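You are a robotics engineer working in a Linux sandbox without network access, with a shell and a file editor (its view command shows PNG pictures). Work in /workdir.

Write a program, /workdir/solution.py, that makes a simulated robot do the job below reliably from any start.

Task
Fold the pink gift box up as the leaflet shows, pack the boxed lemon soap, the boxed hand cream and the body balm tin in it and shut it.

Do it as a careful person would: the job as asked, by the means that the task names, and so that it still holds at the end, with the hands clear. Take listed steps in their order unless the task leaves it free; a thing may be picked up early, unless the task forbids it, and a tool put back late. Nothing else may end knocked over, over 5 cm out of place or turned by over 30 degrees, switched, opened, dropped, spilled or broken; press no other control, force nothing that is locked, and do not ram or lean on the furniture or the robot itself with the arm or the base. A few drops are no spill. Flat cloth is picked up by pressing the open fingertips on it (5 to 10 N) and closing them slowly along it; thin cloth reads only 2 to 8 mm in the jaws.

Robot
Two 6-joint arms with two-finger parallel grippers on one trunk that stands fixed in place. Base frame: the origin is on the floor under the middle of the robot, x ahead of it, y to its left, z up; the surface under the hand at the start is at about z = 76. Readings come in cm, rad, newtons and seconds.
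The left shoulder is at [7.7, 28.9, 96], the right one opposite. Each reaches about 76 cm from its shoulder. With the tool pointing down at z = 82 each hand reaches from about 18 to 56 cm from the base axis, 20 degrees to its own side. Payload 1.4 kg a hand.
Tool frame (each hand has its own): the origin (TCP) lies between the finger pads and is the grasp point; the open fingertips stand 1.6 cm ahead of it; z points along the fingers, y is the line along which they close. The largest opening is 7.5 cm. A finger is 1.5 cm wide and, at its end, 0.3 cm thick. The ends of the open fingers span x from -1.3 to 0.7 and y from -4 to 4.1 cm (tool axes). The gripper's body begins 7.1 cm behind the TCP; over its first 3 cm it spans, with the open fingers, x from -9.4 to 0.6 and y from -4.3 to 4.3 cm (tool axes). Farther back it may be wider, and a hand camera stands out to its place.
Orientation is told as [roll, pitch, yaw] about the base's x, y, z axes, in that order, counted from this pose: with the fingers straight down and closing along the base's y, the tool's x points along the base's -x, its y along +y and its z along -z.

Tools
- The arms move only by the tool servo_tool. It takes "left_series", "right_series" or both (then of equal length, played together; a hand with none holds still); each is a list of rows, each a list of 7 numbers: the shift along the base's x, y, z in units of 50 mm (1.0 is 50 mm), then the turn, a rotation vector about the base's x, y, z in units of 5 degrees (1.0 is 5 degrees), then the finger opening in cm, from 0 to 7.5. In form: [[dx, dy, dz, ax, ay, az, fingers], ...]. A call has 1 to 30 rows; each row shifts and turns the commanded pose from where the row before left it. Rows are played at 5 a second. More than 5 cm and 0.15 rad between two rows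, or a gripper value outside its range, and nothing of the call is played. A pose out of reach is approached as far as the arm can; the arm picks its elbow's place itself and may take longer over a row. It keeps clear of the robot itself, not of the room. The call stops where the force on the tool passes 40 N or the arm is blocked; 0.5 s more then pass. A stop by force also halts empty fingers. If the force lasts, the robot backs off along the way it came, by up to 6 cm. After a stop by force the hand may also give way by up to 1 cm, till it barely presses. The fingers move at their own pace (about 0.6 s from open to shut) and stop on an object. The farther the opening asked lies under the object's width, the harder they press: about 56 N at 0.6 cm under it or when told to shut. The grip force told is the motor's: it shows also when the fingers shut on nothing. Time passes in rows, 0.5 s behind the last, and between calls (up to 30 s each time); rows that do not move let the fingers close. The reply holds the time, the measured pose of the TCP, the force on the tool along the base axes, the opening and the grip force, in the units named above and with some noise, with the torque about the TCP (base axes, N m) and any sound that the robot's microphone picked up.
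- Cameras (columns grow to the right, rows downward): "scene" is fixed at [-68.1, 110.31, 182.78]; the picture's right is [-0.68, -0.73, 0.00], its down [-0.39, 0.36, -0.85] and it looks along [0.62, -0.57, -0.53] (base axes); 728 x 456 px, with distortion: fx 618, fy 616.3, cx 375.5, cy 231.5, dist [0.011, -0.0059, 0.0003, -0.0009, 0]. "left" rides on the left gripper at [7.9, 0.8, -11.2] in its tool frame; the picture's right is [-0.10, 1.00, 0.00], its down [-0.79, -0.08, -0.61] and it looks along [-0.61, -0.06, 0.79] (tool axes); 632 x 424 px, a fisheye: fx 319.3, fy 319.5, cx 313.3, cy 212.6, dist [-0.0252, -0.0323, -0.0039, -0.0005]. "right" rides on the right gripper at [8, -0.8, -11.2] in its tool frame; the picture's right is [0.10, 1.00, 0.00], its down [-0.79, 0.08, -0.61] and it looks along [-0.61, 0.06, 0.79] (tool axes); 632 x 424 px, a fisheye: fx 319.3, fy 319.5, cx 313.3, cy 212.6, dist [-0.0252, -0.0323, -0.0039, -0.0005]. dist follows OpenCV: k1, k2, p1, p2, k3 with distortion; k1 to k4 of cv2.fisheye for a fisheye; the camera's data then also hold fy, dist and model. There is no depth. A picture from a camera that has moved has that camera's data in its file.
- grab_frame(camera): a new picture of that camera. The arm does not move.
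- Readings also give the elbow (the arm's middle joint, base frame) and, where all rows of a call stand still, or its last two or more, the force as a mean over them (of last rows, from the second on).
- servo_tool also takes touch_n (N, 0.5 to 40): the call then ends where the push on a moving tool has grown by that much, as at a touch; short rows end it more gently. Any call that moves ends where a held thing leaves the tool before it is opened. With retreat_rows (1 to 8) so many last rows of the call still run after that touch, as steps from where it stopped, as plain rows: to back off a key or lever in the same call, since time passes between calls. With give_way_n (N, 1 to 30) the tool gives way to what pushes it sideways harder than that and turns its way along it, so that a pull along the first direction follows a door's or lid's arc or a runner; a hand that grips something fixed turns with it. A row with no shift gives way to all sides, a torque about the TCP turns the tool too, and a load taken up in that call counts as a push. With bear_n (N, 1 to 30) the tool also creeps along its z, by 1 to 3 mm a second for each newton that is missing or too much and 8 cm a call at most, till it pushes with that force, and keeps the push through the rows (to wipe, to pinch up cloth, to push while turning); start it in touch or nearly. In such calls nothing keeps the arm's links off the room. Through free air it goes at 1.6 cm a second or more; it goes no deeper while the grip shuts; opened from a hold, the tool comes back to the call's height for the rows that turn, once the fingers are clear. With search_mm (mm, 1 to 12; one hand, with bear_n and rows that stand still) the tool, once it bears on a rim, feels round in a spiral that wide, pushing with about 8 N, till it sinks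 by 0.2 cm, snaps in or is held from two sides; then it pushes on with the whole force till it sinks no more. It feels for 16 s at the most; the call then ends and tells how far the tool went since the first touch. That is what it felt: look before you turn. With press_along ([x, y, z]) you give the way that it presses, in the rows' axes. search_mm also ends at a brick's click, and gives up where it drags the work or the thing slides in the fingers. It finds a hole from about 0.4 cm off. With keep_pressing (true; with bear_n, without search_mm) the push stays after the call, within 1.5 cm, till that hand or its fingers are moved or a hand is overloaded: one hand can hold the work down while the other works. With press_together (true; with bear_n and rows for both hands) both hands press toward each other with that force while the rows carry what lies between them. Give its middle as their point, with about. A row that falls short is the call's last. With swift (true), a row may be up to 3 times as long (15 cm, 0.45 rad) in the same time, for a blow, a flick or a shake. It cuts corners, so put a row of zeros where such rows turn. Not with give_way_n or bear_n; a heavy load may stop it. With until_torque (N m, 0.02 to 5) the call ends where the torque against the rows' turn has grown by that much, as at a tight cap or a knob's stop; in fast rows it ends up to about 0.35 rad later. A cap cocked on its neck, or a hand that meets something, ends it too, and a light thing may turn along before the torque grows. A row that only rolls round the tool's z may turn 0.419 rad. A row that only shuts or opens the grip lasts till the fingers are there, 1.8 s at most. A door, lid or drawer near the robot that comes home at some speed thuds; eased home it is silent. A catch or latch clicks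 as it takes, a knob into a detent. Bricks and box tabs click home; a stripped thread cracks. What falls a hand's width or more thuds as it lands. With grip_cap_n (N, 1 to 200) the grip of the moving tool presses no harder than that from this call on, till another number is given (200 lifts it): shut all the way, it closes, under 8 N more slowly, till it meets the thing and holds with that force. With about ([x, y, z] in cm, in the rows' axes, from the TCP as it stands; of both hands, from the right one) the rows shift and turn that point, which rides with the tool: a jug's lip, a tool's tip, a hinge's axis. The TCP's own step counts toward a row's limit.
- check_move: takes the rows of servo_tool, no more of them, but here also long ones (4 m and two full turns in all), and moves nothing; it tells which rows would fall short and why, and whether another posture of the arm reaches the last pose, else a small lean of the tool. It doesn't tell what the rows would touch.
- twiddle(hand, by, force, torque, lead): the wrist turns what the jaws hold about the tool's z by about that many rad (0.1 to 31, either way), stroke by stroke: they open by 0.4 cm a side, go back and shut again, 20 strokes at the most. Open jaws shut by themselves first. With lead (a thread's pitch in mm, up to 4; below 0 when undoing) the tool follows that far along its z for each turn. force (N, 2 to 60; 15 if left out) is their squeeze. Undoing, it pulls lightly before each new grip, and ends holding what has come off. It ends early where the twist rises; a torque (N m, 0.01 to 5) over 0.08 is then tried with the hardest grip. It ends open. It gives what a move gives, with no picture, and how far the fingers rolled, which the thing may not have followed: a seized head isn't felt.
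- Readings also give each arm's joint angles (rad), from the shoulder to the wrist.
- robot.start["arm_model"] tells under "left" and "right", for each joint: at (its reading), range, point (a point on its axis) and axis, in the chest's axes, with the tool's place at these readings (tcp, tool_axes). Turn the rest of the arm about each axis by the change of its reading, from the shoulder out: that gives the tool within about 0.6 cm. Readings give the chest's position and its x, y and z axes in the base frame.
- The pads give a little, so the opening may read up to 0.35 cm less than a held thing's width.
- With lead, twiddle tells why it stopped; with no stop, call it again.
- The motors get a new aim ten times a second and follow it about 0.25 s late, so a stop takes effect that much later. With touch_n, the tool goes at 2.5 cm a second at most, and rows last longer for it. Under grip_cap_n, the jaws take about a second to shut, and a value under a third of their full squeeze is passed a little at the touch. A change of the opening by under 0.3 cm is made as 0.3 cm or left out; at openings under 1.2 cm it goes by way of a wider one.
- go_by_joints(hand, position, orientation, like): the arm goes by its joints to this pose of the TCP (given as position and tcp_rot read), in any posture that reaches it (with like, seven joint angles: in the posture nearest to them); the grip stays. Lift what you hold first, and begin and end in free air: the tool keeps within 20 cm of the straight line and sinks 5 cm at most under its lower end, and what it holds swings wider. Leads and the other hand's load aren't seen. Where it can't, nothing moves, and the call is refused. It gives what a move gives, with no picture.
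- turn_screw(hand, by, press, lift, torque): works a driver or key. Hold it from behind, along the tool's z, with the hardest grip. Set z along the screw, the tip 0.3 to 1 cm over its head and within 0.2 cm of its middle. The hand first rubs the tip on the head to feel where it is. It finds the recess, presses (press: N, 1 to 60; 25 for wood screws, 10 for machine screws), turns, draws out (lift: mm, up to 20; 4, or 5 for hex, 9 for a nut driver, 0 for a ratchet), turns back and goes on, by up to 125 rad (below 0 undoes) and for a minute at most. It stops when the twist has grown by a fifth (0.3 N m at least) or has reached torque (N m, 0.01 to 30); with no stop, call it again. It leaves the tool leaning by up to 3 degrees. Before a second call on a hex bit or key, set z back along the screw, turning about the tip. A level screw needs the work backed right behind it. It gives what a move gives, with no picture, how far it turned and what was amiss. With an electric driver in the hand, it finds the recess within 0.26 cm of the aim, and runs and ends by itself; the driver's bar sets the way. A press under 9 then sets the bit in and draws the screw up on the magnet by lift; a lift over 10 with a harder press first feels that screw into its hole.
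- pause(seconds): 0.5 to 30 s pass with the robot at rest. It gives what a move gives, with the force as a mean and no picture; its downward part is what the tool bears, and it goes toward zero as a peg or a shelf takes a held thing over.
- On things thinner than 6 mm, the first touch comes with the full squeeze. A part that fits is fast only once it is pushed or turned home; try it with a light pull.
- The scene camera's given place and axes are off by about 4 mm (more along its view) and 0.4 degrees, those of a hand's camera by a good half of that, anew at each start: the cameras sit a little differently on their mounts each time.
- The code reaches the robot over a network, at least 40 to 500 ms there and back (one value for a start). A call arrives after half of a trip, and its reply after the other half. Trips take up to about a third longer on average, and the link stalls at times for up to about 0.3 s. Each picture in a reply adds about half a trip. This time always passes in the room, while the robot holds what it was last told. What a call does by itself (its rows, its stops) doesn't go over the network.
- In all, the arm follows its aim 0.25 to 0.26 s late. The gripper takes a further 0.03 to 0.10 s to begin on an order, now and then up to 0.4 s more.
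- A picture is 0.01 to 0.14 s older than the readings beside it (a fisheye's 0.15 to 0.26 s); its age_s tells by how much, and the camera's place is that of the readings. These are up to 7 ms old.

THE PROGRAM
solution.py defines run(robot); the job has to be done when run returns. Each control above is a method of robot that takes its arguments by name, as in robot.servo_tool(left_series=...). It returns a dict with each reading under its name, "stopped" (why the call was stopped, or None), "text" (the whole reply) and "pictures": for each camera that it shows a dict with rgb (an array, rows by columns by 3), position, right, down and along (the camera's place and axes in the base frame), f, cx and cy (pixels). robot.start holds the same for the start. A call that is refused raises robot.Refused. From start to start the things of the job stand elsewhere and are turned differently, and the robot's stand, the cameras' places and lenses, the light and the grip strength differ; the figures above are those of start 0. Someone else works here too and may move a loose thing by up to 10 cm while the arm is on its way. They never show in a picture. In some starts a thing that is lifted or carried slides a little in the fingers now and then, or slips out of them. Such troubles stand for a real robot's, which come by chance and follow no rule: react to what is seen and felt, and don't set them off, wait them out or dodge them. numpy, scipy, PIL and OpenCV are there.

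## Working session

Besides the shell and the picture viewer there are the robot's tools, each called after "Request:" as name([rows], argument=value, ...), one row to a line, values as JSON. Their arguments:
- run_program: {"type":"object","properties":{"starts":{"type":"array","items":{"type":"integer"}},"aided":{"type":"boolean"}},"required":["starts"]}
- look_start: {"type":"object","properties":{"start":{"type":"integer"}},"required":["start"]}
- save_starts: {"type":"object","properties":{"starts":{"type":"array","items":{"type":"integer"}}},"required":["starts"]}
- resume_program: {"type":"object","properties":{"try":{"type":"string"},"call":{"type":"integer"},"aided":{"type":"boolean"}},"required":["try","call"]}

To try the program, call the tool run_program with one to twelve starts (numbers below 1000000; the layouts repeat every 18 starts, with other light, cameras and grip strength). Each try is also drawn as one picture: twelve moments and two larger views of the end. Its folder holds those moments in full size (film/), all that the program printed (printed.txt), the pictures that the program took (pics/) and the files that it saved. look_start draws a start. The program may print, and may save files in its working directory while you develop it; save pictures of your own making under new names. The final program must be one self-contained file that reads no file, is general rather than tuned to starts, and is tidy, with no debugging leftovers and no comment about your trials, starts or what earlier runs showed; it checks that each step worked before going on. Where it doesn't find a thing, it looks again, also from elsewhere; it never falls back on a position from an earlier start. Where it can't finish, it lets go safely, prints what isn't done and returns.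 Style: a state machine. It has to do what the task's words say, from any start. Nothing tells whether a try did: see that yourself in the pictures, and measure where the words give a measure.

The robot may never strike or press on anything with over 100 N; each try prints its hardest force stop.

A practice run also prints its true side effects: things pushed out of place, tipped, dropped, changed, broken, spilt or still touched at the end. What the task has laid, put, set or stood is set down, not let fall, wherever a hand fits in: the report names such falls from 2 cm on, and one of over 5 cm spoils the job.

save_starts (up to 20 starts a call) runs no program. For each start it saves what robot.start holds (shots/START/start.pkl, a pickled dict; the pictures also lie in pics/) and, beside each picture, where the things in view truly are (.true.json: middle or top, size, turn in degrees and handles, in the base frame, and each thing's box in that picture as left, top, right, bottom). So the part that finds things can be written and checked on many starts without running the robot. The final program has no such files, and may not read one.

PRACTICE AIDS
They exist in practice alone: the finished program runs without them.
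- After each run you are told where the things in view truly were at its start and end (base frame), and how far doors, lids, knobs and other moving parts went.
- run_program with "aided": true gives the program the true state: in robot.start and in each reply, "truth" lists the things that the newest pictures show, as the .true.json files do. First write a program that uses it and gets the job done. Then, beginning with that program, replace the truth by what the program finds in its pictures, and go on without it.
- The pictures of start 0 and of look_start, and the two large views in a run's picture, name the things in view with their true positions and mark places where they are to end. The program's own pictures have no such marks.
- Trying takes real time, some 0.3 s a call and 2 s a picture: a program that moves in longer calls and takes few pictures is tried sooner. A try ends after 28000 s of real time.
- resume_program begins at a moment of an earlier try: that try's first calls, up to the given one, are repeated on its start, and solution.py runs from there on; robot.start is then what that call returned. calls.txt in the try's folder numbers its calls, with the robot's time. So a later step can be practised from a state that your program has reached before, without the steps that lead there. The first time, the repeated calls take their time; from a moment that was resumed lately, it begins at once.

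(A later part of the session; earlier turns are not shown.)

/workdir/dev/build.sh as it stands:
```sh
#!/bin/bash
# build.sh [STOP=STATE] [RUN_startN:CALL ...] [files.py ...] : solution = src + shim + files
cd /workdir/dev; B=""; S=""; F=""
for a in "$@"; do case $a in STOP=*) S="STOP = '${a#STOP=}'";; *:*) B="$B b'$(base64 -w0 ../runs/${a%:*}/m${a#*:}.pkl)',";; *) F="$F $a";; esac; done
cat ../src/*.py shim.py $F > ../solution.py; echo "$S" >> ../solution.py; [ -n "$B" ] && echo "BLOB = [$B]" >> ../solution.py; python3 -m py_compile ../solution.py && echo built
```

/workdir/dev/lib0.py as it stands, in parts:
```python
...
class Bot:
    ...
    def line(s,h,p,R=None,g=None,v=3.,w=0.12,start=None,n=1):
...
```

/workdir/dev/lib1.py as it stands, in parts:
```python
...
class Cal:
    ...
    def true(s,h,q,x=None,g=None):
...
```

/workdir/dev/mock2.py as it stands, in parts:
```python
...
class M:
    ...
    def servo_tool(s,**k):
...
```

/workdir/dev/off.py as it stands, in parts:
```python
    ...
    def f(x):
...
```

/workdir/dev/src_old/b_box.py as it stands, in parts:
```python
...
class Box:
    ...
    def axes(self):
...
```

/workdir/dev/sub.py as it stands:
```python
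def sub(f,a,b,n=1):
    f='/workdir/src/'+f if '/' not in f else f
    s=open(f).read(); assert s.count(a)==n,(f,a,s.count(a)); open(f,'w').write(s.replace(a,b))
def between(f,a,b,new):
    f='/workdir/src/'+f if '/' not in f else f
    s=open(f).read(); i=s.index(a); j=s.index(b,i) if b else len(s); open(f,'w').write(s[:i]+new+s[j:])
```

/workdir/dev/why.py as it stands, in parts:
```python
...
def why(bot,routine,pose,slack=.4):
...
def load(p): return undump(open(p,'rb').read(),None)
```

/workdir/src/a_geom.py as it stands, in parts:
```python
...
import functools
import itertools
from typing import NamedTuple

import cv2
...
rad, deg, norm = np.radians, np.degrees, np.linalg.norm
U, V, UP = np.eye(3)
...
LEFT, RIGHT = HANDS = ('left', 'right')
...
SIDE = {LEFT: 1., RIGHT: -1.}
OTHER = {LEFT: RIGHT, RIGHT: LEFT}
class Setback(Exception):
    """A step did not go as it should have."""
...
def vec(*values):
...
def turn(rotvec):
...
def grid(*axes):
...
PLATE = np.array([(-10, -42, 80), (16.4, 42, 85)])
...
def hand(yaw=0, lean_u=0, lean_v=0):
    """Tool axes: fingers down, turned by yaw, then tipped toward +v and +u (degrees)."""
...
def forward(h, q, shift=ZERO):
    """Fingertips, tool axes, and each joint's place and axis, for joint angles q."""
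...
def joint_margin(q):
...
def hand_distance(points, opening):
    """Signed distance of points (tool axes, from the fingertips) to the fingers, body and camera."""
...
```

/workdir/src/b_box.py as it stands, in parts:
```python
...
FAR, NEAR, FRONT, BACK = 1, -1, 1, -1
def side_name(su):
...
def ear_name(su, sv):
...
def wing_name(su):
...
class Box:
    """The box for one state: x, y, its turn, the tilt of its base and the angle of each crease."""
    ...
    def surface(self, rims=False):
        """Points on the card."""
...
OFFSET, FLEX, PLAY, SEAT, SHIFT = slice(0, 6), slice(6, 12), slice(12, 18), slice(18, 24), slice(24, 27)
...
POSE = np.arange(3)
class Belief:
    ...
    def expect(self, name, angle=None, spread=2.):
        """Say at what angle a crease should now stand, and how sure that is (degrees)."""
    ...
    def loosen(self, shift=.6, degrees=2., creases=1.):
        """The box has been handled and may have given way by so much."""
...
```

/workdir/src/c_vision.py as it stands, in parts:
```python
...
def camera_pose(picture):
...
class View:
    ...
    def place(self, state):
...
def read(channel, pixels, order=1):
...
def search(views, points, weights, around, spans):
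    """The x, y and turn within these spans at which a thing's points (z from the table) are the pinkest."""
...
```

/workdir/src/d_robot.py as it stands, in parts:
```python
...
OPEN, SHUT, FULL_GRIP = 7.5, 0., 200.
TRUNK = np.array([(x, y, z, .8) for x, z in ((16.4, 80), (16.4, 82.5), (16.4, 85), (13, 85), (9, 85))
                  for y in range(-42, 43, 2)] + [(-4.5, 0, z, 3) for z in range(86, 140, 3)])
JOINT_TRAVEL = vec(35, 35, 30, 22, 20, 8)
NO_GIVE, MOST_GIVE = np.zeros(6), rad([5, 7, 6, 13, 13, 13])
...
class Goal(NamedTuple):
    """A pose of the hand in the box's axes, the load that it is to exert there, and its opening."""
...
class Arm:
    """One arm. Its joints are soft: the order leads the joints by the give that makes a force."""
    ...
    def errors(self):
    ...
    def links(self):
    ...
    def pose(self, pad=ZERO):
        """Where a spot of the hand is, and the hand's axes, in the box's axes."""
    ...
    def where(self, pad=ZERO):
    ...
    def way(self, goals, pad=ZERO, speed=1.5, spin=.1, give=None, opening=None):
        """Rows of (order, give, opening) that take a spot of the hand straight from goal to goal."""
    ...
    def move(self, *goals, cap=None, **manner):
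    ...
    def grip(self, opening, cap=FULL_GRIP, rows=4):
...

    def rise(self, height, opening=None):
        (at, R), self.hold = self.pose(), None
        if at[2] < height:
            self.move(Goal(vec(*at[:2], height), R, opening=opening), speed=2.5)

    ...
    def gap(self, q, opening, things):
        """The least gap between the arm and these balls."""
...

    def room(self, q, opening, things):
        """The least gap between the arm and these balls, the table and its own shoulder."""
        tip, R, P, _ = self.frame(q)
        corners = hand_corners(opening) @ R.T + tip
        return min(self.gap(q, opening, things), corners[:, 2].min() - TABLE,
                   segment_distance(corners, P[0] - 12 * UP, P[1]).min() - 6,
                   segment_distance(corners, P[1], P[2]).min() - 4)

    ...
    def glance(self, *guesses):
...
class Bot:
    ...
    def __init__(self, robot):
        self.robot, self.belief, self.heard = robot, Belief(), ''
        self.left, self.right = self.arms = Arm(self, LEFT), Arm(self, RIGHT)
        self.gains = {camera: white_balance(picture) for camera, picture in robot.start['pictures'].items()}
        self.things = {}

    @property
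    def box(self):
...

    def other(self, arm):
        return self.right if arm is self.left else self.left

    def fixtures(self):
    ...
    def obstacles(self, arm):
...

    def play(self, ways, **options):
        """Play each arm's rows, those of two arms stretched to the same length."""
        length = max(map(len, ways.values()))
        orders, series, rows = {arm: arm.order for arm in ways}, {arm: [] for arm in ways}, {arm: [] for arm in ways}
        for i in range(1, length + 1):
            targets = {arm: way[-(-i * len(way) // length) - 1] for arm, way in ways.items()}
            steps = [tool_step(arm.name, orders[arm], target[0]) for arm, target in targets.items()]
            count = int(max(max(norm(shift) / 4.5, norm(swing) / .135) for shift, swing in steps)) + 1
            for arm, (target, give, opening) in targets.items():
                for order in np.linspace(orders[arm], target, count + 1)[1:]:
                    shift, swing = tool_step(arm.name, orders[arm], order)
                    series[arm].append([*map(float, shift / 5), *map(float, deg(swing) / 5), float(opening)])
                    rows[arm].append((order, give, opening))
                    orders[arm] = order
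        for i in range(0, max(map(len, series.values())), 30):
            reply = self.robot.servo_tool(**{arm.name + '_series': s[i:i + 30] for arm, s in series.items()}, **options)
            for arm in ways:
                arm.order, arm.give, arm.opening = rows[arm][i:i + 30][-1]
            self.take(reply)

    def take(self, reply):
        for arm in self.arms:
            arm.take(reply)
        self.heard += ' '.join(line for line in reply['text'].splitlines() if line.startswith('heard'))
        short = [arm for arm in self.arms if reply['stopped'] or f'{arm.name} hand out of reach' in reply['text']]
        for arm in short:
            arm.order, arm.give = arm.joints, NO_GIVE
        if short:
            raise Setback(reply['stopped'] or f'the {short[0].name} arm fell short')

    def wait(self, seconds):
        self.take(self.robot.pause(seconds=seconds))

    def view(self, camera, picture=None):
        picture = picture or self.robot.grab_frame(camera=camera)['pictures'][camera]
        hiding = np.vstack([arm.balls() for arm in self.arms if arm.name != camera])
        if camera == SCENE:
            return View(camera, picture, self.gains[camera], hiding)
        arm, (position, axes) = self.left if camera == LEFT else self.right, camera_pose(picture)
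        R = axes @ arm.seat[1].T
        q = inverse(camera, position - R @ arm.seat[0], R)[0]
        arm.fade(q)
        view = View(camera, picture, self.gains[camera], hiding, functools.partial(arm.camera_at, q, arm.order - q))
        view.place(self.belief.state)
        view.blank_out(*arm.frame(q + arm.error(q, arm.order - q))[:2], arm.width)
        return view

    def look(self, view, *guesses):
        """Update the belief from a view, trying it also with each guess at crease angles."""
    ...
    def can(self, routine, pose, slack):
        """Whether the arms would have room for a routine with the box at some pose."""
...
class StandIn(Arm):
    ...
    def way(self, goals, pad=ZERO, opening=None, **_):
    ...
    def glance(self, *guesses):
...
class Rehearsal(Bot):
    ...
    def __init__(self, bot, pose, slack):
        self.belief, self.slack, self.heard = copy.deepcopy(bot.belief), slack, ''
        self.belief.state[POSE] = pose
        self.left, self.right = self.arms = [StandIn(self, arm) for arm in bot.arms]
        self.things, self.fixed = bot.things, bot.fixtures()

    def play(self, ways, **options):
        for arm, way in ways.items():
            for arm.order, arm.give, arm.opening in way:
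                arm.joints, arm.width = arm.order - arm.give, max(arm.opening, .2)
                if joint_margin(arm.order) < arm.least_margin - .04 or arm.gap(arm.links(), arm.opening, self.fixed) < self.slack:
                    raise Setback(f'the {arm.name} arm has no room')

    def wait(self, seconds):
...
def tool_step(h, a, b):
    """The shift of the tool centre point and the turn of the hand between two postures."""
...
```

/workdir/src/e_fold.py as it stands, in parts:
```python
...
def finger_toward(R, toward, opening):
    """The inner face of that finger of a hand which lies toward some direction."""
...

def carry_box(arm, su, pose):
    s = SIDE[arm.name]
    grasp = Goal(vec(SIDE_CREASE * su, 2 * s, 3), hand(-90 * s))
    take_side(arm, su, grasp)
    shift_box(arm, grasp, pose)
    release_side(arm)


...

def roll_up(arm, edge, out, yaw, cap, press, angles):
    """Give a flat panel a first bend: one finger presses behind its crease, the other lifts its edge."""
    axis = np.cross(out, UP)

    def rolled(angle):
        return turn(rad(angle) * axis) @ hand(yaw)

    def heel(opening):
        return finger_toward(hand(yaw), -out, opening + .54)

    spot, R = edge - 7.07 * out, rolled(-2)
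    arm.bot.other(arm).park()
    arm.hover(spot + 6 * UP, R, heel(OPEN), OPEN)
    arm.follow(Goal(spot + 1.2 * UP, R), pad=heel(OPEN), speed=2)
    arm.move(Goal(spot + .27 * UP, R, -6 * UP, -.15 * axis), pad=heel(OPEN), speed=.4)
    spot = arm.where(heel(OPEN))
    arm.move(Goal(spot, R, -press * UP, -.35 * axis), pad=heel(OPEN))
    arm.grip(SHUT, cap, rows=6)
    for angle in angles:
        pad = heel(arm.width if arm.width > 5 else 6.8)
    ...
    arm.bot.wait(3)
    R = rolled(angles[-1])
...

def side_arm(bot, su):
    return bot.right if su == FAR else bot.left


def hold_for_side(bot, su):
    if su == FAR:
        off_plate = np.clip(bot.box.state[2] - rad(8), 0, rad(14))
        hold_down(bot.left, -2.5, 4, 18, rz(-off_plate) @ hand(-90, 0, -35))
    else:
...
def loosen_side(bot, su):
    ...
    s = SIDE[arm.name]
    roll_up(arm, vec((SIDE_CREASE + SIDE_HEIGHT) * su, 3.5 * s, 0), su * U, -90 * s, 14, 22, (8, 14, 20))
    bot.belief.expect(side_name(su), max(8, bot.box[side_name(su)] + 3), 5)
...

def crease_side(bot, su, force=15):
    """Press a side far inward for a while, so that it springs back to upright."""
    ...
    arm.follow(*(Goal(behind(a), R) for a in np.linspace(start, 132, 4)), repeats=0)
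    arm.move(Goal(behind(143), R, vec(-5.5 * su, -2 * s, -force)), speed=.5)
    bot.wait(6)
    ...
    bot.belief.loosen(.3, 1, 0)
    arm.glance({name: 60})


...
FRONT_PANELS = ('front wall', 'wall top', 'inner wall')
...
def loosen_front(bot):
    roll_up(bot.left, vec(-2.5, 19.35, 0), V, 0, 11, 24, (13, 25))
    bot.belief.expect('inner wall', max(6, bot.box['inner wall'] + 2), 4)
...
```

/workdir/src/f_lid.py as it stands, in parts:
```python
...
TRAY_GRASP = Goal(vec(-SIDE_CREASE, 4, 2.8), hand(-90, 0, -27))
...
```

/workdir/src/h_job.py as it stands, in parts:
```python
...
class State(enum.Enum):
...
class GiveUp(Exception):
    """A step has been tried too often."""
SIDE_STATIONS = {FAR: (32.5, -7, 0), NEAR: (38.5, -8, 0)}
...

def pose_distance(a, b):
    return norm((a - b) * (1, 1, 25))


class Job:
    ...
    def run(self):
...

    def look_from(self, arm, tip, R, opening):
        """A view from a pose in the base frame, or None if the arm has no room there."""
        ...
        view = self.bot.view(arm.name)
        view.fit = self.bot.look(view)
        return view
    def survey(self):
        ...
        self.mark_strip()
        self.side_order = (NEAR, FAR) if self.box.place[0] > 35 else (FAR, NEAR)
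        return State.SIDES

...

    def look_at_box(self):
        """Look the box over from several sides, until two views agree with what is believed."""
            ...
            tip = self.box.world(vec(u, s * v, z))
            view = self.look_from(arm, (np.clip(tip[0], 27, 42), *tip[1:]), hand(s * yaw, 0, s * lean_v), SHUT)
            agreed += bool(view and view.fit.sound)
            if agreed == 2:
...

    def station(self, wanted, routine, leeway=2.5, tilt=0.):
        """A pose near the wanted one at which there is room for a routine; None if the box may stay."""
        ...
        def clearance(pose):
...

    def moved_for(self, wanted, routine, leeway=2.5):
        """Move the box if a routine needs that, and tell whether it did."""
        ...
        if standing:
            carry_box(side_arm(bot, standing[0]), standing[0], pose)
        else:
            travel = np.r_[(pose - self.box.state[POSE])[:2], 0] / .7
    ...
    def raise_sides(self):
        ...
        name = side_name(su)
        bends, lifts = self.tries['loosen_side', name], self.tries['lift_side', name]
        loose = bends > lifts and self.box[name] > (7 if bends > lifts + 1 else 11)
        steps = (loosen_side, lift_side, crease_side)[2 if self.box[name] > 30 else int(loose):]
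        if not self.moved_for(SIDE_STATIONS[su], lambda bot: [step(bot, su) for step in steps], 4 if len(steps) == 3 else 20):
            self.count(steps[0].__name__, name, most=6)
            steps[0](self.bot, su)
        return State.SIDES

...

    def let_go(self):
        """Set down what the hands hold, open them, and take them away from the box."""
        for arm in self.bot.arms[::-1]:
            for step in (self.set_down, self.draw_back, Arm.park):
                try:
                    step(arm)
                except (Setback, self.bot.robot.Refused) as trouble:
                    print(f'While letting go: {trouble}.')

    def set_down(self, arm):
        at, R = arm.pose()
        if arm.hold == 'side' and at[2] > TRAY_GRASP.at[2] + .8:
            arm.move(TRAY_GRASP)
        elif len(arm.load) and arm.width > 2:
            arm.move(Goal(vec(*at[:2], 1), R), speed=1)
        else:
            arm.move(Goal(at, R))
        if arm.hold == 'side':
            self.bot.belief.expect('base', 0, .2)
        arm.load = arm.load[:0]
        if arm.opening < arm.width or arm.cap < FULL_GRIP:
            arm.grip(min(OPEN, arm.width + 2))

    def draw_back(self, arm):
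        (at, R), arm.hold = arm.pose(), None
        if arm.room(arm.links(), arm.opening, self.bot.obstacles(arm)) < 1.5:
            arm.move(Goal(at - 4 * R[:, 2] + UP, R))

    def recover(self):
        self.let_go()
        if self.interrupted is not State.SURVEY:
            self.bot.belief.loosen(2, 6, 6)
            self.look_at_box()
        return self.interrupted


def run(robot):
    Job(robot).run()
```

```bash
cd /workdir; cat > /tmp/e.py <<'E'
exec(open('/workdir/dev/sub.py').read())
sub('a_geom.py',"import itertools\n","import itertools\nimport re\n")
between('d_robot.py',"    def play(self, ways, **options):\n        \"\"\"Play each","    def wait(self, seconds):\n        self.take",'''    def play(self, ways, **options):
        """Play each arm's rows, those of two arms stretched to the same length."""
        length, rows = max(map(len, ways.values())), {arm: [(arm.order, arm.give, arm.opening)] for arm in ways}
        for i in range(1, length + 1):
            targets = {arm: way[-(-i * len(way) // length) - 1] for arm, way in ways.items()}
            steps = [tool_step(arm.name, rows[arm][-1][0], target[0]) for arm, target in targets.items()]
            count = int(max(max(norm(shift) / 4.5, norm(swing) / .135) for shift, swing in steps)) + 1
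            for arm, (order, give, opening) in targets.items():
                rows[arm] += [(q, give, opening) for q in np.linspace(rows[arm][-1][0], order, count + 1)[1:]]
        for i in range(0, max(map(len, rows.values())) - 1, 30):
            series = {arm.name + '_series': servo_rows(arm.name, own[i:i + 31]) for arm, own in rows.items()}
            reply = self.robot.servo_tool(**series, **options)
            loss = re.search(r'row (\\d+) \\((\\w+) hand\\): the held thing left', reply['stopped'] or '')
            done = i + (int(loss[1]) if loss else 30)
            for arm, own in rows.items():
                arm.order, arm.give, arm.opening = own[:done + 1][-1]
            if loss and not self.arm(loss[2]).carries():
                rest = {arm: rows.get(arm, [])[done:] or [(arm.order, arm.give, arm.opening)] for arm in self.arms}
                self.take(reply)
                return self.play(rest)
            if self.take(reply):
                raise Setback(reply['stopped'] or 'an arm fell short of its place')

    def take(self, reply):
        """Take in a reply, and tell whether the robot has dropped an arm's order."""
        for arm in self.arms:
            arm.take(reply)
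        self.heard += ' '.join(line for line in reply['text'].splitlines() if line.startswith('heard'))
        self.caution += .4 * ("would meet the robot's body" in reply['text'] and self.caution < 1.5)
        short = [arm for arm in self.arms if reply['stopped'] or f'{arm.name} hand out of reach' in reply['text']]
        for arm in short:
            arm.order, arm.give = arm.joints, NO_GIVE
        return bool(short)

''')
sub('d_robot.py','''    def other(self, arm):
        return self.right if arm is self.left else self.left
''','''    def arm(self, name):
        return self.left if name == LEFT else self.right

    def other(self, arm):
        return self.arm(OTHER[arm.name])
''')
sub('d_robot.py',"arm, (position, axes) = self.left if camera == LEFT else self.right, camera_pose(picture)","arm, (position, axes) = self.arm(camera), camera_pose(picture)")
sub('d_robot.py',"        self.things = {}\n","        self.things, self.caution = {}, .4\n")
sub('d_robot.py','''    def rise(self, height, opening=None):
        (at''','''    def carries(self):
        """Whether the fingers are meant to be shut hard on something."""
        return len(self.load) > 0 or self.opening == SHUT and self.cap == FULL_GRIP

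    def rise(self, height, opening=None):
        (at''')
sub('d_robot.py','''    def room(self, q, opening, things):''','''    def plate_gap(self):
        """The gap that the robot reckons between its own plate and the hand, which it takes to be where it is ordered."""
        tip, R, *_ = forward(self.name, self.order)
        return hand_distance((PLATE_RIM[norm(PLATE_RIM - tip, axis=1) < 22] - tip) @ R, self.opening).min(initial=9)

    def room(self, q, opening, things):''')
sub('d_robot.py','''TRUNK = np.array([(x, y, z, .8) for x, z in ((16.4, 80), (16.4, 82.5), (16.4, 85), (13, 85), (9, 85))
                  for y in range(-42, 43, 2)] + [(-4.5, 0, z, 3) for z in range(86, 140, 3)])''','''PLATE_RIM = grid([PLATE[1, 0]], range(-42, 43), np.linspace(*PLATE[:, 2], 5))
TRUNK = np.array([(x, y, z, .8) for x, z in ((16.4, 80), (16.4, 82.5), (16.4, 85), (13, 85), (9, 85))
                  for y in range(-42, 43, 2)] + [(-4.5, 0, z, 3) for z in range(86, 140, 3)])''')
sub('d_robot.py',"self.things, self.fixed = bot.things, bot.fixtures()","self.things, self.fixed, self.caution = bot.things, bot.fixtures(), bot.caution")
sub('d_robot.py','''                if joint_margin(arm.order) < arm.least_margin - .04 or arm.gap(arm.links(), arm.opening, self.fixed) < self.slack:
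''','''                if (joint_margin(arm.order) < arm.least_margin - .04 or arm.plate_gap() < self.slack + self.caution
                        or arm.gap(arm.links(), arm.opening, self.fixed) < self.slack):
''')
s=open('/workdir/src/d_robot.py').read()
s+='''

def servo_rows(h, rows):
    """What servo_tool takes to lead a hand on from the first of these rows of (order, give, opening)."""
    steps = [(*tool_step(h, a[0], b[0]), b[2]) for a, b in zip(rows, rows[1:])]
    return [np.r_[shift / 5, deg(swing) / 5, opening].tolist() for shift, swing, opening in steps]
'''
open('/workdir/src/d_robot.py','w').write(s)
# B
sub('e_fold.py',"def crease_side(bot, su, force=15):","def crease_side(bot, su, extra=0.):")
sub('e_fold.py',"vec(-5.5 * su, -2 * s, -force))","vec(-5.5 * su, -2 * s, -(9 if su == FAR else 15) - extra))")
sub('e_fold.py',"    arm.glance({name: 60})\n","    arm.glance({name: 60}, *({ear_name(su, FRONT): a, ear_name(su, BACK): a} for a in (-12, -36)))\n")
sub('h_job.py',"""            self.count(steps[0].__name__, name, most=6)
            steps[0](self.bot, su)
""","""            self.count(steps[0].__name__, name, most=6)
            steps[0](self.bot, su)
""")
sub('h_job.py',"""        steps = (loosen_side, lift_side, crease_side)[2 if self.box[name] > 30 else int(loose):]
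        if not self.moved_for(SIDE_STATIONS[su], lambda bot: [step(bot, su) for step in steps], 4 if len(steps) == 3 else 20):
            self.count(steps[0].__name__, name, most=6)
            steps[0](self.bot, su)
""","""        steps = [('loosening the', loosen_side), ('lifting the', lift_side),
                 ('creasing the', functools.partial(crease_side, extra=3 * self.tries['creasing the', name]))]
        steps = steps[2 if self.box[name] > 30 else int(loose):]
        if not self.moved_for(SIDE_STATIONS[su], lambda bot: [step(bot, su) for _, step in steps], 4 if len(steps) == 3 else 20):
            self.count(steps[0][0], name, most=6)
            steps[0][1](self.bot, su)
""")
sub('h_job.py',"self.tries['loosen_side', name], self.tries['lift_side', name]","self.tries['loosening the', name], self.tries['lifting the', name]")
# F
sub('h_job.py',"""            carry_box(side_arm(bot, standing[0]), standing[0], pose)
""","""            here = self.box.state[POSE]
            su = next((su for slack in (.6, 0) for su in standing if bot.can(lambda b: carry_box(b, su, pose), here, slack)), standing[-1])
            carry_box(bot, su, pose)
""")
sub('e_fold.py',"""def carry_box(arm, su, pose):
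    s = SIDE[arm.name]
""","""def side_arm(bot, su):
    return bot.right if su == FAR else bot.left


def carry_box(bot, su, pose):
    arm = side_arm(bot, su)
    s = SIDE[arm.name]
""")
sub('e_fold.py',"""def side_arm(bot, su):
    return bot.right if su == FAR else bot.left


def hold_for_side""","def hold_for_side")
# D
between('h_job.py',"    def let_go(self):","def run(robot):",'''    def let_go(self):
        """Set down what the hands hold, open them, and take them away from the box."""
        for arm in self.bot.arms[::-1]:
            for step in (self.set_down, self.open_fingers, self.draw_back, Arm.park):
                try:
                    step(arm)
                except (Setback, self.bot.robot.Refused) as trouble:
                    print(f'While letting go: {trouble}.')

    def set_down(self, arm):
        at, R = arm.pose()
        if arm.hold == 'side' and at[2] > TRAY_GRASP.at[2] + .8:
            self.bot.belief.expect('base', 0, .2)
            arm.move(TRAY_GRASP)
        elif len(arm.load) and arm.width > 2:
            arm.move(Goal(vec(*at[:2], 1), R), speed=1)
        elif arm.give.any():
            arm.move(Goal(at, R))

    def open_fingers(self, arm):
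        arm.load = arm.load[:0]
        if arm.width > .1 and arm.where()[2] < 25 or arm.cap < FULL_GRIP:
            arm.grip(min(OPEN, arm.width + 2))

    def draw_back(self, arm):
        (at, R), arm.hold = arm.pose(), None
        if arm.room(arm.links(), arm.opening, self.bot.obstacles(arm)) < 1.5:
            off_plate = max(0, 1.5 - arm.plate_gap()) * self.box.axes[0]
            arm.move(Goal(at - 4 * R[:, 2] + UP + off_plate, R))

    def recover(self):
        self.let_go()
        if self.interrupted is not State.SURVEY:
            self.bot.belief.loosen(2, 6, 6)
            self.look_at_box(HALF_DONE.get(self.interrupted, ()))
        return self.interrupted


''')
sub('h_job.py',"    def look_from(self, arm, tip, R, opening):","    def look_from(self, arm, tip, R, opening, guesses=()):")
sub('h_job.py',"view.fit = self.bot.look(view)","view.fit = self.bot.look(view, *guesses)")
sub('h_job.py',"def look_at_box(self):","def look_at_box(self, guesses):")
sub('h_job.py',"hand(s * yaw, 0, s * lean_v), SHUT)\n            agreed","hand(s * yaw, 0, s * lean_v), SHUT, guesses)\n            agreed")
sub('h_job.py',"""

def pose_distance""","""# How the creases may stand when a step has been broken off.
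HALF_DONE = {
    State.SIDES: [{side_name(su): a} for su in (FAR, NEAR) for a in (5, 25, 50, 85)],
    State.EARS: [{ear_name(su, sv): a} for su in (FAR, NEAR) for sv in (FRONT, BACK) for a in (0, 45, 88)],
    State.FRONT_WALL: [dict(zip(FRONT_PANELS, a)) for a in ((0, 3, 6), (18, 5, 15), (28, 12, 45), (50, 12, 72), (60, 40, 70), (90, 78, 102))],
    State.BACK_WALL: [{'back wall': a, 'lid': 0} for a in (2, 20, 40)],
    State.WINGS: [{wing_name(su): a} for su in (FAR, NEAR) for a in (0, 45, 90)],
    State.FLAP: [{'flap': a} for a in (0, 30, 55)],
    State.LID: [{'back wall': a, 'lid': b, 'flap': c} for a, b, c in ((40, 0, 55), (55, 15, 60), (65, 40, 60), (85, 70, 70), (90, 90, 90))]}


def pose_distance""")
E
python3 /tmp/e.py; cd dev; ./build.sh; (for s in 1 3 5 9 12 16; do python3 mock2.py $s & done; wait); nproc
```

```text
built
5 ok Stopped: there is no place at which the arms have room. Not done: the sides are up; the ears are turned in; the front wall is rolled over the ears and
END SIDES calls 19 sim 47 real 28
9 ok Stopped: there is no place at which the arms have room. Not done: the sides are up; the ears are turned in; the front wall is rolled over the ears and
END SIDES calls 88 sim 162 real 51
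3 ok END DONE calls 454 sim 846 real 73
16 ok END DONE calls 471 sim 891 real 84
1 ok END DONE calls 457 sim 847 real 85
12 ok END DONE calls 462 sim 886 real 141
2
```

```bash
cd /workdir; cat /tmp/mock/out5 | tail -8; tail -8 /tmp/mock/out9; cat > /tmp/p.py <<'E'
exec(open('/workdir/dev/why.py').read())
j=load('/workdir/runs/058_start5/m16.pkl'); bot=j.bot; bot.caution=.4
print(bot.left.errors[OFFSET]*57.3, bot.left.errors[SHIFT])
for step in (loosen_side,lift_side,crease_side):
  for yaw in (-20,-10,0,10,20):
    print(step.__name__,yaw,[why(bot,lambda b:step(b,NEAR),vec(x,-8,rad(yaw)),0)[:20] for x in (35,36,37,38,39,40,41)])
E
python3 /tmp/p.py
```

```text
  look@14 r 129/129 s0 [35.8 -5.1  2.5] 
  look@16 r 150/150 s0 [35.8 -5.1  2.5] 
  good hand cream [ 56.5 -13.8  77.  -98. ]
  good body balm tin [  54.4  -26.2   77.  -100. ]
  good lemon soap [ 58.9   0.   77.  -98. ]
## SIDES @16 t40  
Stopped: there is no place at which the arms have room. Not done: the sides are up; the ears are turned in; the front wall is rolled over the ears and locked; the back wall is up; the wings of the lid are turned in; the flap of the lid is turned in; the goods are packed; the lid is shut.
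END SIDES calls 19 sim 47 real 28 
  look@69 r 101/101 s0 [28.1 -8.6  2.5] Fs48
  =  
> crease_side 1 @69 t125
  look@71 r 84/84 s0 [28.1 -8.6  2.5] Fs48
  look@81 r 86/86 s0 [28.1 -8.6  2.5] Fs85
  =  
Stopped: there is no place at which the arms have room. Not done: the sides are up; the ears are turned in; the front wall is rolled over the ears and locked; the back wall is up; the wings of the lid are turned in; the flap of the lid is turned in; the goods are packed; the lid is shut.
END SIDES calls 88 sim 162 real 51 
[-0.16 -0.12  0.01  1.76 -0.43 -1.02] [ 0.76 -0.03  0.15]
loosen_side -20 ['left room:roll_u1251', 'left room:roll_u1252', 'left room:roll_u1254', 'left room:roll_u1254', "left's reac:roll_u12", "left's reac:roll_u12", "left's reac:roll_u12"]
loosen_side -10 ['left room:roll_u1251', 'left room:roll_u1254', 'left room:roll_u1254', 'ok', 'ok', "left's reac:roll_u12", "left's reac:roll_u12"]
loosen_side 0 ['left room:roll_u1252', 'left room:roll_u1254', 'ok', 'ok', 'ok', 'ok', "left's reac:roll_u12"]
loosen_side 10 ['left room:roll_u1251', 'left room:roll_u1254', 'ok', 'ok', 'ok', 'ok', "left's reac:roll_u12"]
loosen_side 20 ['left room:roll_u1251', 'left room:roll_u1254', 'ok', 'ok', 'ok', 'ok', 'ok']
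lift_side -20 ['ok', 'ok', 'ok', 'ok', 'ok', 'ok', 'ok']
lift_side -10 ['ok', 'ok', 'ok', 'ok', 'ok', 'ok', 'ok']
lift_side 0 ['left room:lift_s1298', 'ok', 'ok', 'ok', 'ok', 'ok', 'ok']
lift_side 10 ['left room:lift_s1298', 'left room:lift_s1298', 'ok', 'ok', 'ok', 'ok', 'ok']
lift_side 20 ['left room:lift_s1298', 'left room:lift_s1298', 'left room:lift_s1298', 'left room:lift_s1298', 'left room:lift_s1298', 'ok', 'ok']
crease_side -20 ['ok', 'ok', 'ok', 'ok', 'ok', 'ok', 'ok']
crease_side -10 ['ok', 'ok', 'ok', 'ok', 'ok', 'ok', 'ok']
crease_side 0 ['left room:crease1327', 'ok', 'ok', 'ok', 'ok', 'ok', 'ok']
crease_side 10 ['left room:crease1327', 'left room:crease1327', 'left room:crease1326', 'left room:crease1327', 'left room:crease1327', 'ok', 'ok']
crease_side 20 ['left room:crease1327', 'left room:crease1327', 'left room:crease1327', 'left room:crease1326', 'left room:crease1326', 'left room:crease1326', 'left room:crease1327']
```

```bash
cd /workdir; grep -E "carry_box|drag_b|loosen_side" /tmp/mock/out{1,3,12,16} | head -24; cat > /tmp/p.py <<'E'
exec(open('/workdir/dev/why.py').read())
import json
for s in range(18):
    T=json.load(open(glob.glob(f'/workdir/shots/{s}/**/*scene*.true.json',recursive=True)[0])); T=T if isinstance(T,list) else T['things']
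    print(s,[(t['name'][:12],t['centre'][:2],t.get('yaw'),t['size']) for t in T if 'board' in t['name']])
E
python3 /tmp/p.py 2>&1 | tail -20
```

```text
/tmp/mock/out1:> drag_blank [ 6.4 -0.   0. ] @16 t39
/tmp/mock/out1:> loosen_side 1 @23 t49
/tmp/mock/out1:> loosen_side 1 @35 t69
/tmp/mock/out1:> carry_box 1 [36.5 -8.   0. ] @74 t136
/tmp/mock/out1:> loosen_side -1 @87 t155
/tmp/mock/out1:> loosen_side -1 @100 t182
/tmp/mock/out1:> carry_box -1 [ 33.5 -10.4   0. ] @139 t249
/tmp/mock/out1:> carry_box -1 [33. -7. -5.] @289 t538
/tmp/mock/out1:> carry_box -1 [33. -6.  0.] @416 t776
/tmp/mock/out3:> drag_blank [  2.8 -11.7   0. ] @16 t37
/tmp/mock/out3:> drag_blank [  2.8 -11.7   0. ] @23 t49
/tmp/mock/out3:> drag_blank [ 1.8 -7.4  0. ] @30 t59
/tmp/mock/out3:> loosen_side 1 @37 t68
/tmp/mock/out3:> loosen_side 1 @49 t88
/tmp/mock/out3:> carry_box 1 [37.5 -8.   0. ] @88 t158
/tmp/mock/out3:> loosen_side -1 @101 t178
/tmp/mock/out3:> loosen_side -1 @114 t205
/tmp/mock/out3:> carry_box -1 [ 33.5 -10.4   0. ] @153 t272
/tmp/mock/out3:> carry_box -1 [34. -7.  0.] @303 t561
/tmp/mock/out12:> loosen_side 1 @16 t40
/tmp/mock/out12:> loosen_side 1 @28 t61
/tmp/mock/out12:> carry_box 1 [37.5 -8.  -5. ] @68 t133
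/tmp/mock/out12:> loosen_side -1 @82 t156
/tmp/mock/out12:> loosen_side -1 @95 t184
0 []
1 []
2 []
3 []
4 []
5 []
6 []
7 []
8 []
9 []
10 []
11 []
12 []
13 []
14 []
15 []
16 []
17 []
```

```bash
cd /workdir; cat > /tmp/p.py <<'E'
import json,glob
for s in range(18):
    T=json.load(open(glob.glob(f'/workdir/shots/{s}/**/*scene*.true.json',recursive=True)[0])); T=T if isinstance(T,list) else T['things']
    print(s,[(t['name'][:9],t['centre'][:2],t.get('yaw')) for t in T if 'pink' not in t['name']])
E
python3 /tmp/p.py 2>&1 | tail -20 | cut -c1-230; ls shots/9 shots/9/pics
```

```text
0 [('boxed lem', [68.1, -18.4], 91.0), ('boxed han', [68.4, -4.4], 91.0), ('body balm', [68.7, 8.0], 89.0)]
1 [('boxed lem', [49.9, 7.8], -89.0), ('boxed han', [49.7, -6.2], -89.0), ('body balm', [49.4, -18.7], -91.0)]
2 [('boxed lem', [56.8, -17.3], 91.0), ('boxed han', [57.0, -3.3], 91.0), ('body balm', [57.2, 9.2], 89.0)]
3 [('boxed lem', [50.9, 14.9], -80.0), ('boxed han', [52.8, 1.1], -80.0), ('body balm', [54.4, -11.3], -82.0)]
4 [('boxed lem', [55.3, -19.2], 87.0), ('boxed han', [56.5, -5.3], 87.0), ('body balm', [57.6, 7.2], 85.0)]
5 [('boxed lem', [58.9, 0.0], -98.0), ('boxed han', [56.5, -13.8], -98.0), ('body balm', [54.4, -26.2], -100.0)]
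6 [('boxed lem', [60.7, 3.9], -92.0), ('boxed han', [59.8, -10.1], -92.0), ('body balm', [59.0, -22.6], -94.0)]
7 [('boxed lem', [56.9, 21.0], -89.0), ('boxed han', [56.7, 7.0], -89.0), ('body balm', [56.5, -5.5], -91.0)]
8 [('boxed lem', [63.6, 15.7], -98.0), ('boxed han', [61.3, 1.9], -98.0), ('body balm', [59.1, -10.4], -100.0)]
9 [('boxed lem', [49.7, -7.5], 83.0), ('boxed han', [52.0, 6.3], 83.0), ('body balm', [54.0, 18.7], 81.0)]
10 [('boxed lem', [62.5, 15.8], -86.0), ('boxed han', [62.9, 1.8], -86.0), ('body balm', [63.2, -10.7], -88.0)]
11 [('boxed lem', [53.9, 2.3], -89.0), ('boxed han', [53.7, -11.7], -89.0), ('body balm', [53.5, -24.2], -91.0)]
12 [('boxed lem', [54.6, -5.2], -90.0), ('boxed han', [54.1, -19.2], -90.0), ('body balm', [53.6, -31.7], -92.0)]
13 [('boxed lem', [56.9, 12.6], -93.0), ('boxed han', [55.8, -1.4], -93.0), ('body balm', [54.8, -13.8], -95.0)]
14 [('boxed lem', [61.9, 11.3], -91.0), ('boxed han', [61.1, -2.7], -91.0), ('body balm', [60.5, -15.2], -93.0)]
15 [('boxed lem', [57.7, 16.4], -92.0), ('boxed han', [56.7, 2.4], -92.0), ('body balm', [55.9, -10.1], -94.0)]
16 [('boxed lem', [56.6, 7.1], -85.0), ('boxed han', [57.4, -6.9], -85.0), ('body balm', [58.0, -19.3], -87.0), ('gift box ', [45.3, 37.7], -85.0)]
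17 [('boxed lem', [59.6, -1.6], -79.0), ('boxed han', [61.8, -15.4], -79.0), ('body balm', [63.9, -27.7], -81.0)]
shots/9:
pics
start.pkl

shots/9/pics:
000_left.json
000_left.png
000_left.true.json
000_right.json
000_right.png
000_right.true.json
000_scene.json
000_scene.png
000_scene.true.json
```

```bash
cd /workdir; cat > /tmp/e.py <<'E'
exec(open('/workdir/dev/sub.py').read())
sub('e_fold.py',"def roll_up(arm, edge, out, yaw, cap, press, angles):","def roll_up(arm, edge, out, level, cap, press, angles):")
sub('e_fold.py',"turn(rad(angle) * axis) @ hand(yaw)","turn(rad(angle) * axis) @ level")
sub('e_fold.py',"finger_toward(hand(yaw), -out, opening + .54)","finger_toward(level, -out, opening + .54)")
sub('e_fold.py',"su * U, -90 * s, 14, 22, (8, 14, 20))","su * U, hand(-90 * s), 14, 22, (8, 14, 20))")
sub('e_fold.py',"V, 0, 11, 24, (13, 25))","V, hand(), 11, 24, (13, 25))")
E
python3 /tmp/e.py; cd dev; ./build.sh; cat > /tmp/p.py <<'E'
exec(open('/workdir/dev/why.py').read())
j=load('/workdir/runs/058_start5/m16.pkl'); bot=j.bot; bot.caution=0; bot.things={}
def minx(f,y,yaw):
    for x in np.arange(33,41,.25):
        if why(bot,f,vec(x,y,rad(yaw)),0)=='ok': return x
for y in (-8,0):
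 for lean in (0,-10,-20,-30):
  print(y,lean,[[minx(lambda b:roll_up(b.left,vec(-14.29,v,0),-U,hand(-90,0,lean),14,22,(8,14,20)),y,yaw) for yaw in (-5,0,5)] for v in (0,3.5)])
 print([[minx(lambda b:f(b,NEAR),y,yaw) for yaw in (-5,0,5)] for f in (lift_side,crease_side)])
E
python3 /tmp/p.py
```

```text
built
-8 0 [[None, np.float64(35.75), np.float64(35.75)], [np.float64(36.5), np.float64(36.25), np.float64(36.0)]]
-8 -10 [[np.float64(37.0), np.float64(36.75), np.float64(36.5)], [np.float64(37.5), np.float64(37.25), np.float64(37.0)]]
-8 -20 [[np.float64(38.25), np.float64(37.25), np.float64(37.0)], [np.float64(38.25), np.float64(38.25), np.float64(38.0)]]
-8 -30 [[np.float64(38.5), np.float64(38.0), np.float64(37.5)], [np.float64(38.5), np.float64(38.75), np.float64(38.5)]]
[[np.float64(34.75), np.float64(35.25), np.float64(35.75)], [np.float64(35.25), np.float64(35.25), np.float64(35.75)]]
0 0 [[np.float64(37.5), np.float64(36.75), np.float64(36.0)], [np.float64(37.25), np.float64(36.75), np.float64(37.0)]]
0 -10 [[np.float64(38.0), np.float64(37.5), np.float64(37.75)], [np.float64(37.75), np.float64(37.75), np.float64(38.0)]]
0 -20 [[np.float64(38.5), np.float64(38.75), np.float64(38.75)], [np.float64(38.25), np.float64(39.0), np.float64(39.25)]]
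0 -30 [[np.float64(39.25), np.float64(39.5), np.float64(39.5)], [np.float64(39.0), np.float64(40.0), np.float64(40.5)]]
[[np.float64(34.75), np.float64(35.25), np.float64(35.75)], [np.float64(35.25), np.float64(35.25), np.float64(35.75)]]
```

```bash
cd /workdir; cat > /tmp/p.py <<'E'
exec(open('/workdir/dev/why.py').read())
j=load('/workdir/runs/058_start5/m16.pkl'); bot=j.bot; bot.caution=0; bot.things={}
def minx(f,y,yaw):
    for x in np.arange(32,41,.25):
        if why(bot,f,vec(x,y,rad(yaw)),0)=='ok': return float(x)
for y in (-8,0):
 for ya,lean in ((-90,5),(-90,10),(-90,15),(90,0),(90,-15),(90,-30)):
  print(y,ya,lean,[[minx(lambda b:roll_up(b.left,vec(-14.29,v,0),-U,hand(ya,0,lean),14,22,(8,14,20)),y,yaw) for yaw in (-5,0,5)] for v in (0,3.5)])
 print('right',[[minx(lambda b:roll_up(b.right,vec(-14.29,v,0),-U,hand(90,0,0),14,22,(8,14,20)),y,yaw) for yaw in (-5,0,5)] for v in (0,-3.5)])
 print('press16',[minx(lambda b:roll_up(b.left,vec(-14.29,2,0),-U,hand(-90,0,0),14,16,(8,14,20)),y,yaw) for yaw in (-5,0,5)])
E
python3 /tmp/p.py
```

```text
-8 -90 5 [[None, None, None], [36.0, 35.75, 35.75]]
-8 -90 10 [[None, None, None], [None, None, None]]
-8 -90 15 [[None, None, None], [None, None, None]]
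-8 90 0 [[None, None, None], [None, None, None]]
-8 90 -15 [[None, None, None], [None, None, None]]
-8 90 -30 [[None, None, None], [None, None, None]]
right [[36.25, 36.5, 36.75], [36.75, 36.75, 36.75]]
press16 [36.5, 36.0, 36.0]
0 -90 5 [[36.75, 36.0, 35.75], [37.0, 36.25, 36.25]]
0 -90 10 [[36.25, 35.5, 35.25], [36.25, 35.75, 35.75]]
0 -90 15 [[None, None, None], [35.5, 35.25, 35.25]]
0 90 0 [[None, None, None], [None, None, None]]
0 90 -15 [[None, None, None], [None, None, None]]
0 90 -30 [[None, None, None], [None, None, None]]
right [[36.0, 36.25, 36.5], [36.5, 36.5, 36.5]]
press16 [36.5, 36.0, 36.0]
```

```bash
cd /workdir; cat > /tmp/e.py <<'E'
exec(open('/workdir/dev/sub.py').read())
between('h_job.py',"    def station(self, wanted","    def moved_for(",'''    def clearance(self, pose, tilt=0., nudge=0.):
        """The gap between the box at some pose and the things around it, if the strip with the goods gave way by a nudge."""
        card = Box(np.r_[pose, rad(tilt), self.box.state[4:]]).surface(rims=True)
        things = np.vstack([TRUNK, *(b + vec(nudge * (name not in ('leaflet', 'behind')), 0, 0, 0) for name, b in self.bot.things.items())])
        things = things[norm(things[:, :2] - pose[:2], axis=1) < 38]
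        return (cdist(card, things[:, :3]) - things[:, 3]).min()

    def station(self, wanted, routine, leeway=2.5, tilt=0.):
        """A pose near the wanted one at which there is room for a routine; None if the box may stay."""
        bot, here = self.bot, self.box.state[POSE]
        standing = any(self.box[side_name(su)] > 70 for su in (FAR, NEAR))
        wanted = vec(*wanted[:2], rad(wanted[2]) if standing else here[2])
        if pose_distance(here, wanted) < leeway and bot.can(routine, here, .2):
            return None
        offsets = grid(np.arange(-6, 6.1), np.arange(-10, 10.1, 2), rad([0, -5, 5, -10, 10]) if standing else [0])
        poses = wanted + sorted(offsets, key=lambda offset: pose_distance(offset, 0))
        for slack, nudge in ((.9, 0), (.4, 0), (.4, 1.2 * standing), (.2, 2 * standing), (0, 2 * standing)):
            on_the_way = min(slack, self.clearance(here, tilt, nudge) - .3)
            for pose in itertools.islice((pose for pose in poses if self.clearance(pose, tilt, nudge) > slack), 100):
                if bot.can(routine, pose, slack) and all(self.clearance(p, tilt, nudge) > on_the_way for p in np.linspace(here, pose, 5)[1:-1]):
                    return None if pose_distance(here, pose) < leeway and bot.can(routine, here, min(slack, .2) - .1) else pose
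        if bot.can(routine, here, -.5):
            return None
        raise GiveUp('there is no place at which the arms have room')

''')
sub('h_job.py',"""        self.side_order = (NEAR, FAR) if self.box.place[0] > 35 else (FAR, NEAR)
""","""        if self.box.place[0] > 35 and self.clearance(vec(SIDE_STATIONS[NEAR][0], *self.box.state[1:3])) > 1.5:
            self.side_order = NEAR, FAR
""")
sub('e_fold.py',"2 * s, 3), hand(-90 * s))","2 * s, 3.4), hand(-90 * s))")
E
python3 /tmp/e.py; cd dev; ./build.sh; cat > mockall.sh <<'E'
#!/bin/bash
cd /workdir/dev; echo ${@:-$(seq 0 17)} | tr ' ' '\n' | xargs -P 2 -n 1 python3 mock2.py
E
chmod +x mockall.sh; export OMP_NUM_THREADS=1; ./mockall.sh 1 5 9 3; grep -E "carry_box|drag_b|loosen_side" /tmp/mock/out{1,5,9}
```

```text
built
5 ok END DONE calls 446 sim 839 real 13
1 ok END DONE calls 457 sim 847 real 19
9 ok END DONE calls 450 sim 849 real 16
3 ok END DONE calls 454 sim 846 real 18
/tmp/mock/out1:> drag_blank [ 6.4 -0.   0. ] @16 t39
/tmp/mock/out1:> loosen_side 1 @23 t49
/tmp/mock/out1:> loosen_side 1 @35 t69
/tmp/mock/out1:> carry_box 1 [37.5 -8.  -5. ] @74 t136
/tmp/mock/out1:> loosen_side -1 @87 t155
/tmp/mock/out1:> loosen_side -1 @100 t182
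/tmp/mock/out1:> carry_box -1 [ 33.5 -10.4   0. ] @139 t249
/tmp/mock/out1:> carry_box -1 [33. -7. -5.] @289 t538
/tmp/mock/out1:> carry_box -1 [33. -6.  0.] @416 t776
/tmp/mock/out5:> loosen_side 1 @16 t40
/tmp/mock/out5:> loosen_side 1 @28 t62
/tmp/mock/out5:> carry_box 1 [ 39.5  -6.  -10. ] @67 t132
/tmp/mock/out5:> loosen_side -1 @80 t150
/tmp/mock/out5:> loosen_side -1 @93 t177
/tmp/mock/out5:> carry_box -1 [ 33.5 -10.4   0. ] @132 t244
/tmp/mock/out5:> carry_box -1 [34. -7.  0.] @282 t532
/tmp/mock/out5:> carry_box -1 [33. -6.  0.] @405 t768
/tmp/mock/out9:> drag_blank [  1.8 -11.9   0. ] @16 t37
/tmp/mock/out9:> drag_blank [  1.8 -11.9   0. ] @23 t49
/tmp/mock/out9:> loosen_side 1 @30 t59
/tmp/mock/out9:> loosen_side 1 @42 t79
/tmp/mock/out9:> carry_box 1 [37.5 -8.   0. ] @81 t146
/tmp/mock/out9:> loosen_side -1 @94 t166
/tmp/mock/out9:> loosen_side -1 @107 t193
/tmp/mock/out9:> carry_box -1 [ 33.5 -10.4   0. ] @146 t261
/tmp/mock/out9:> carry_box -1 [34. -7.  0.] @296 t549
```

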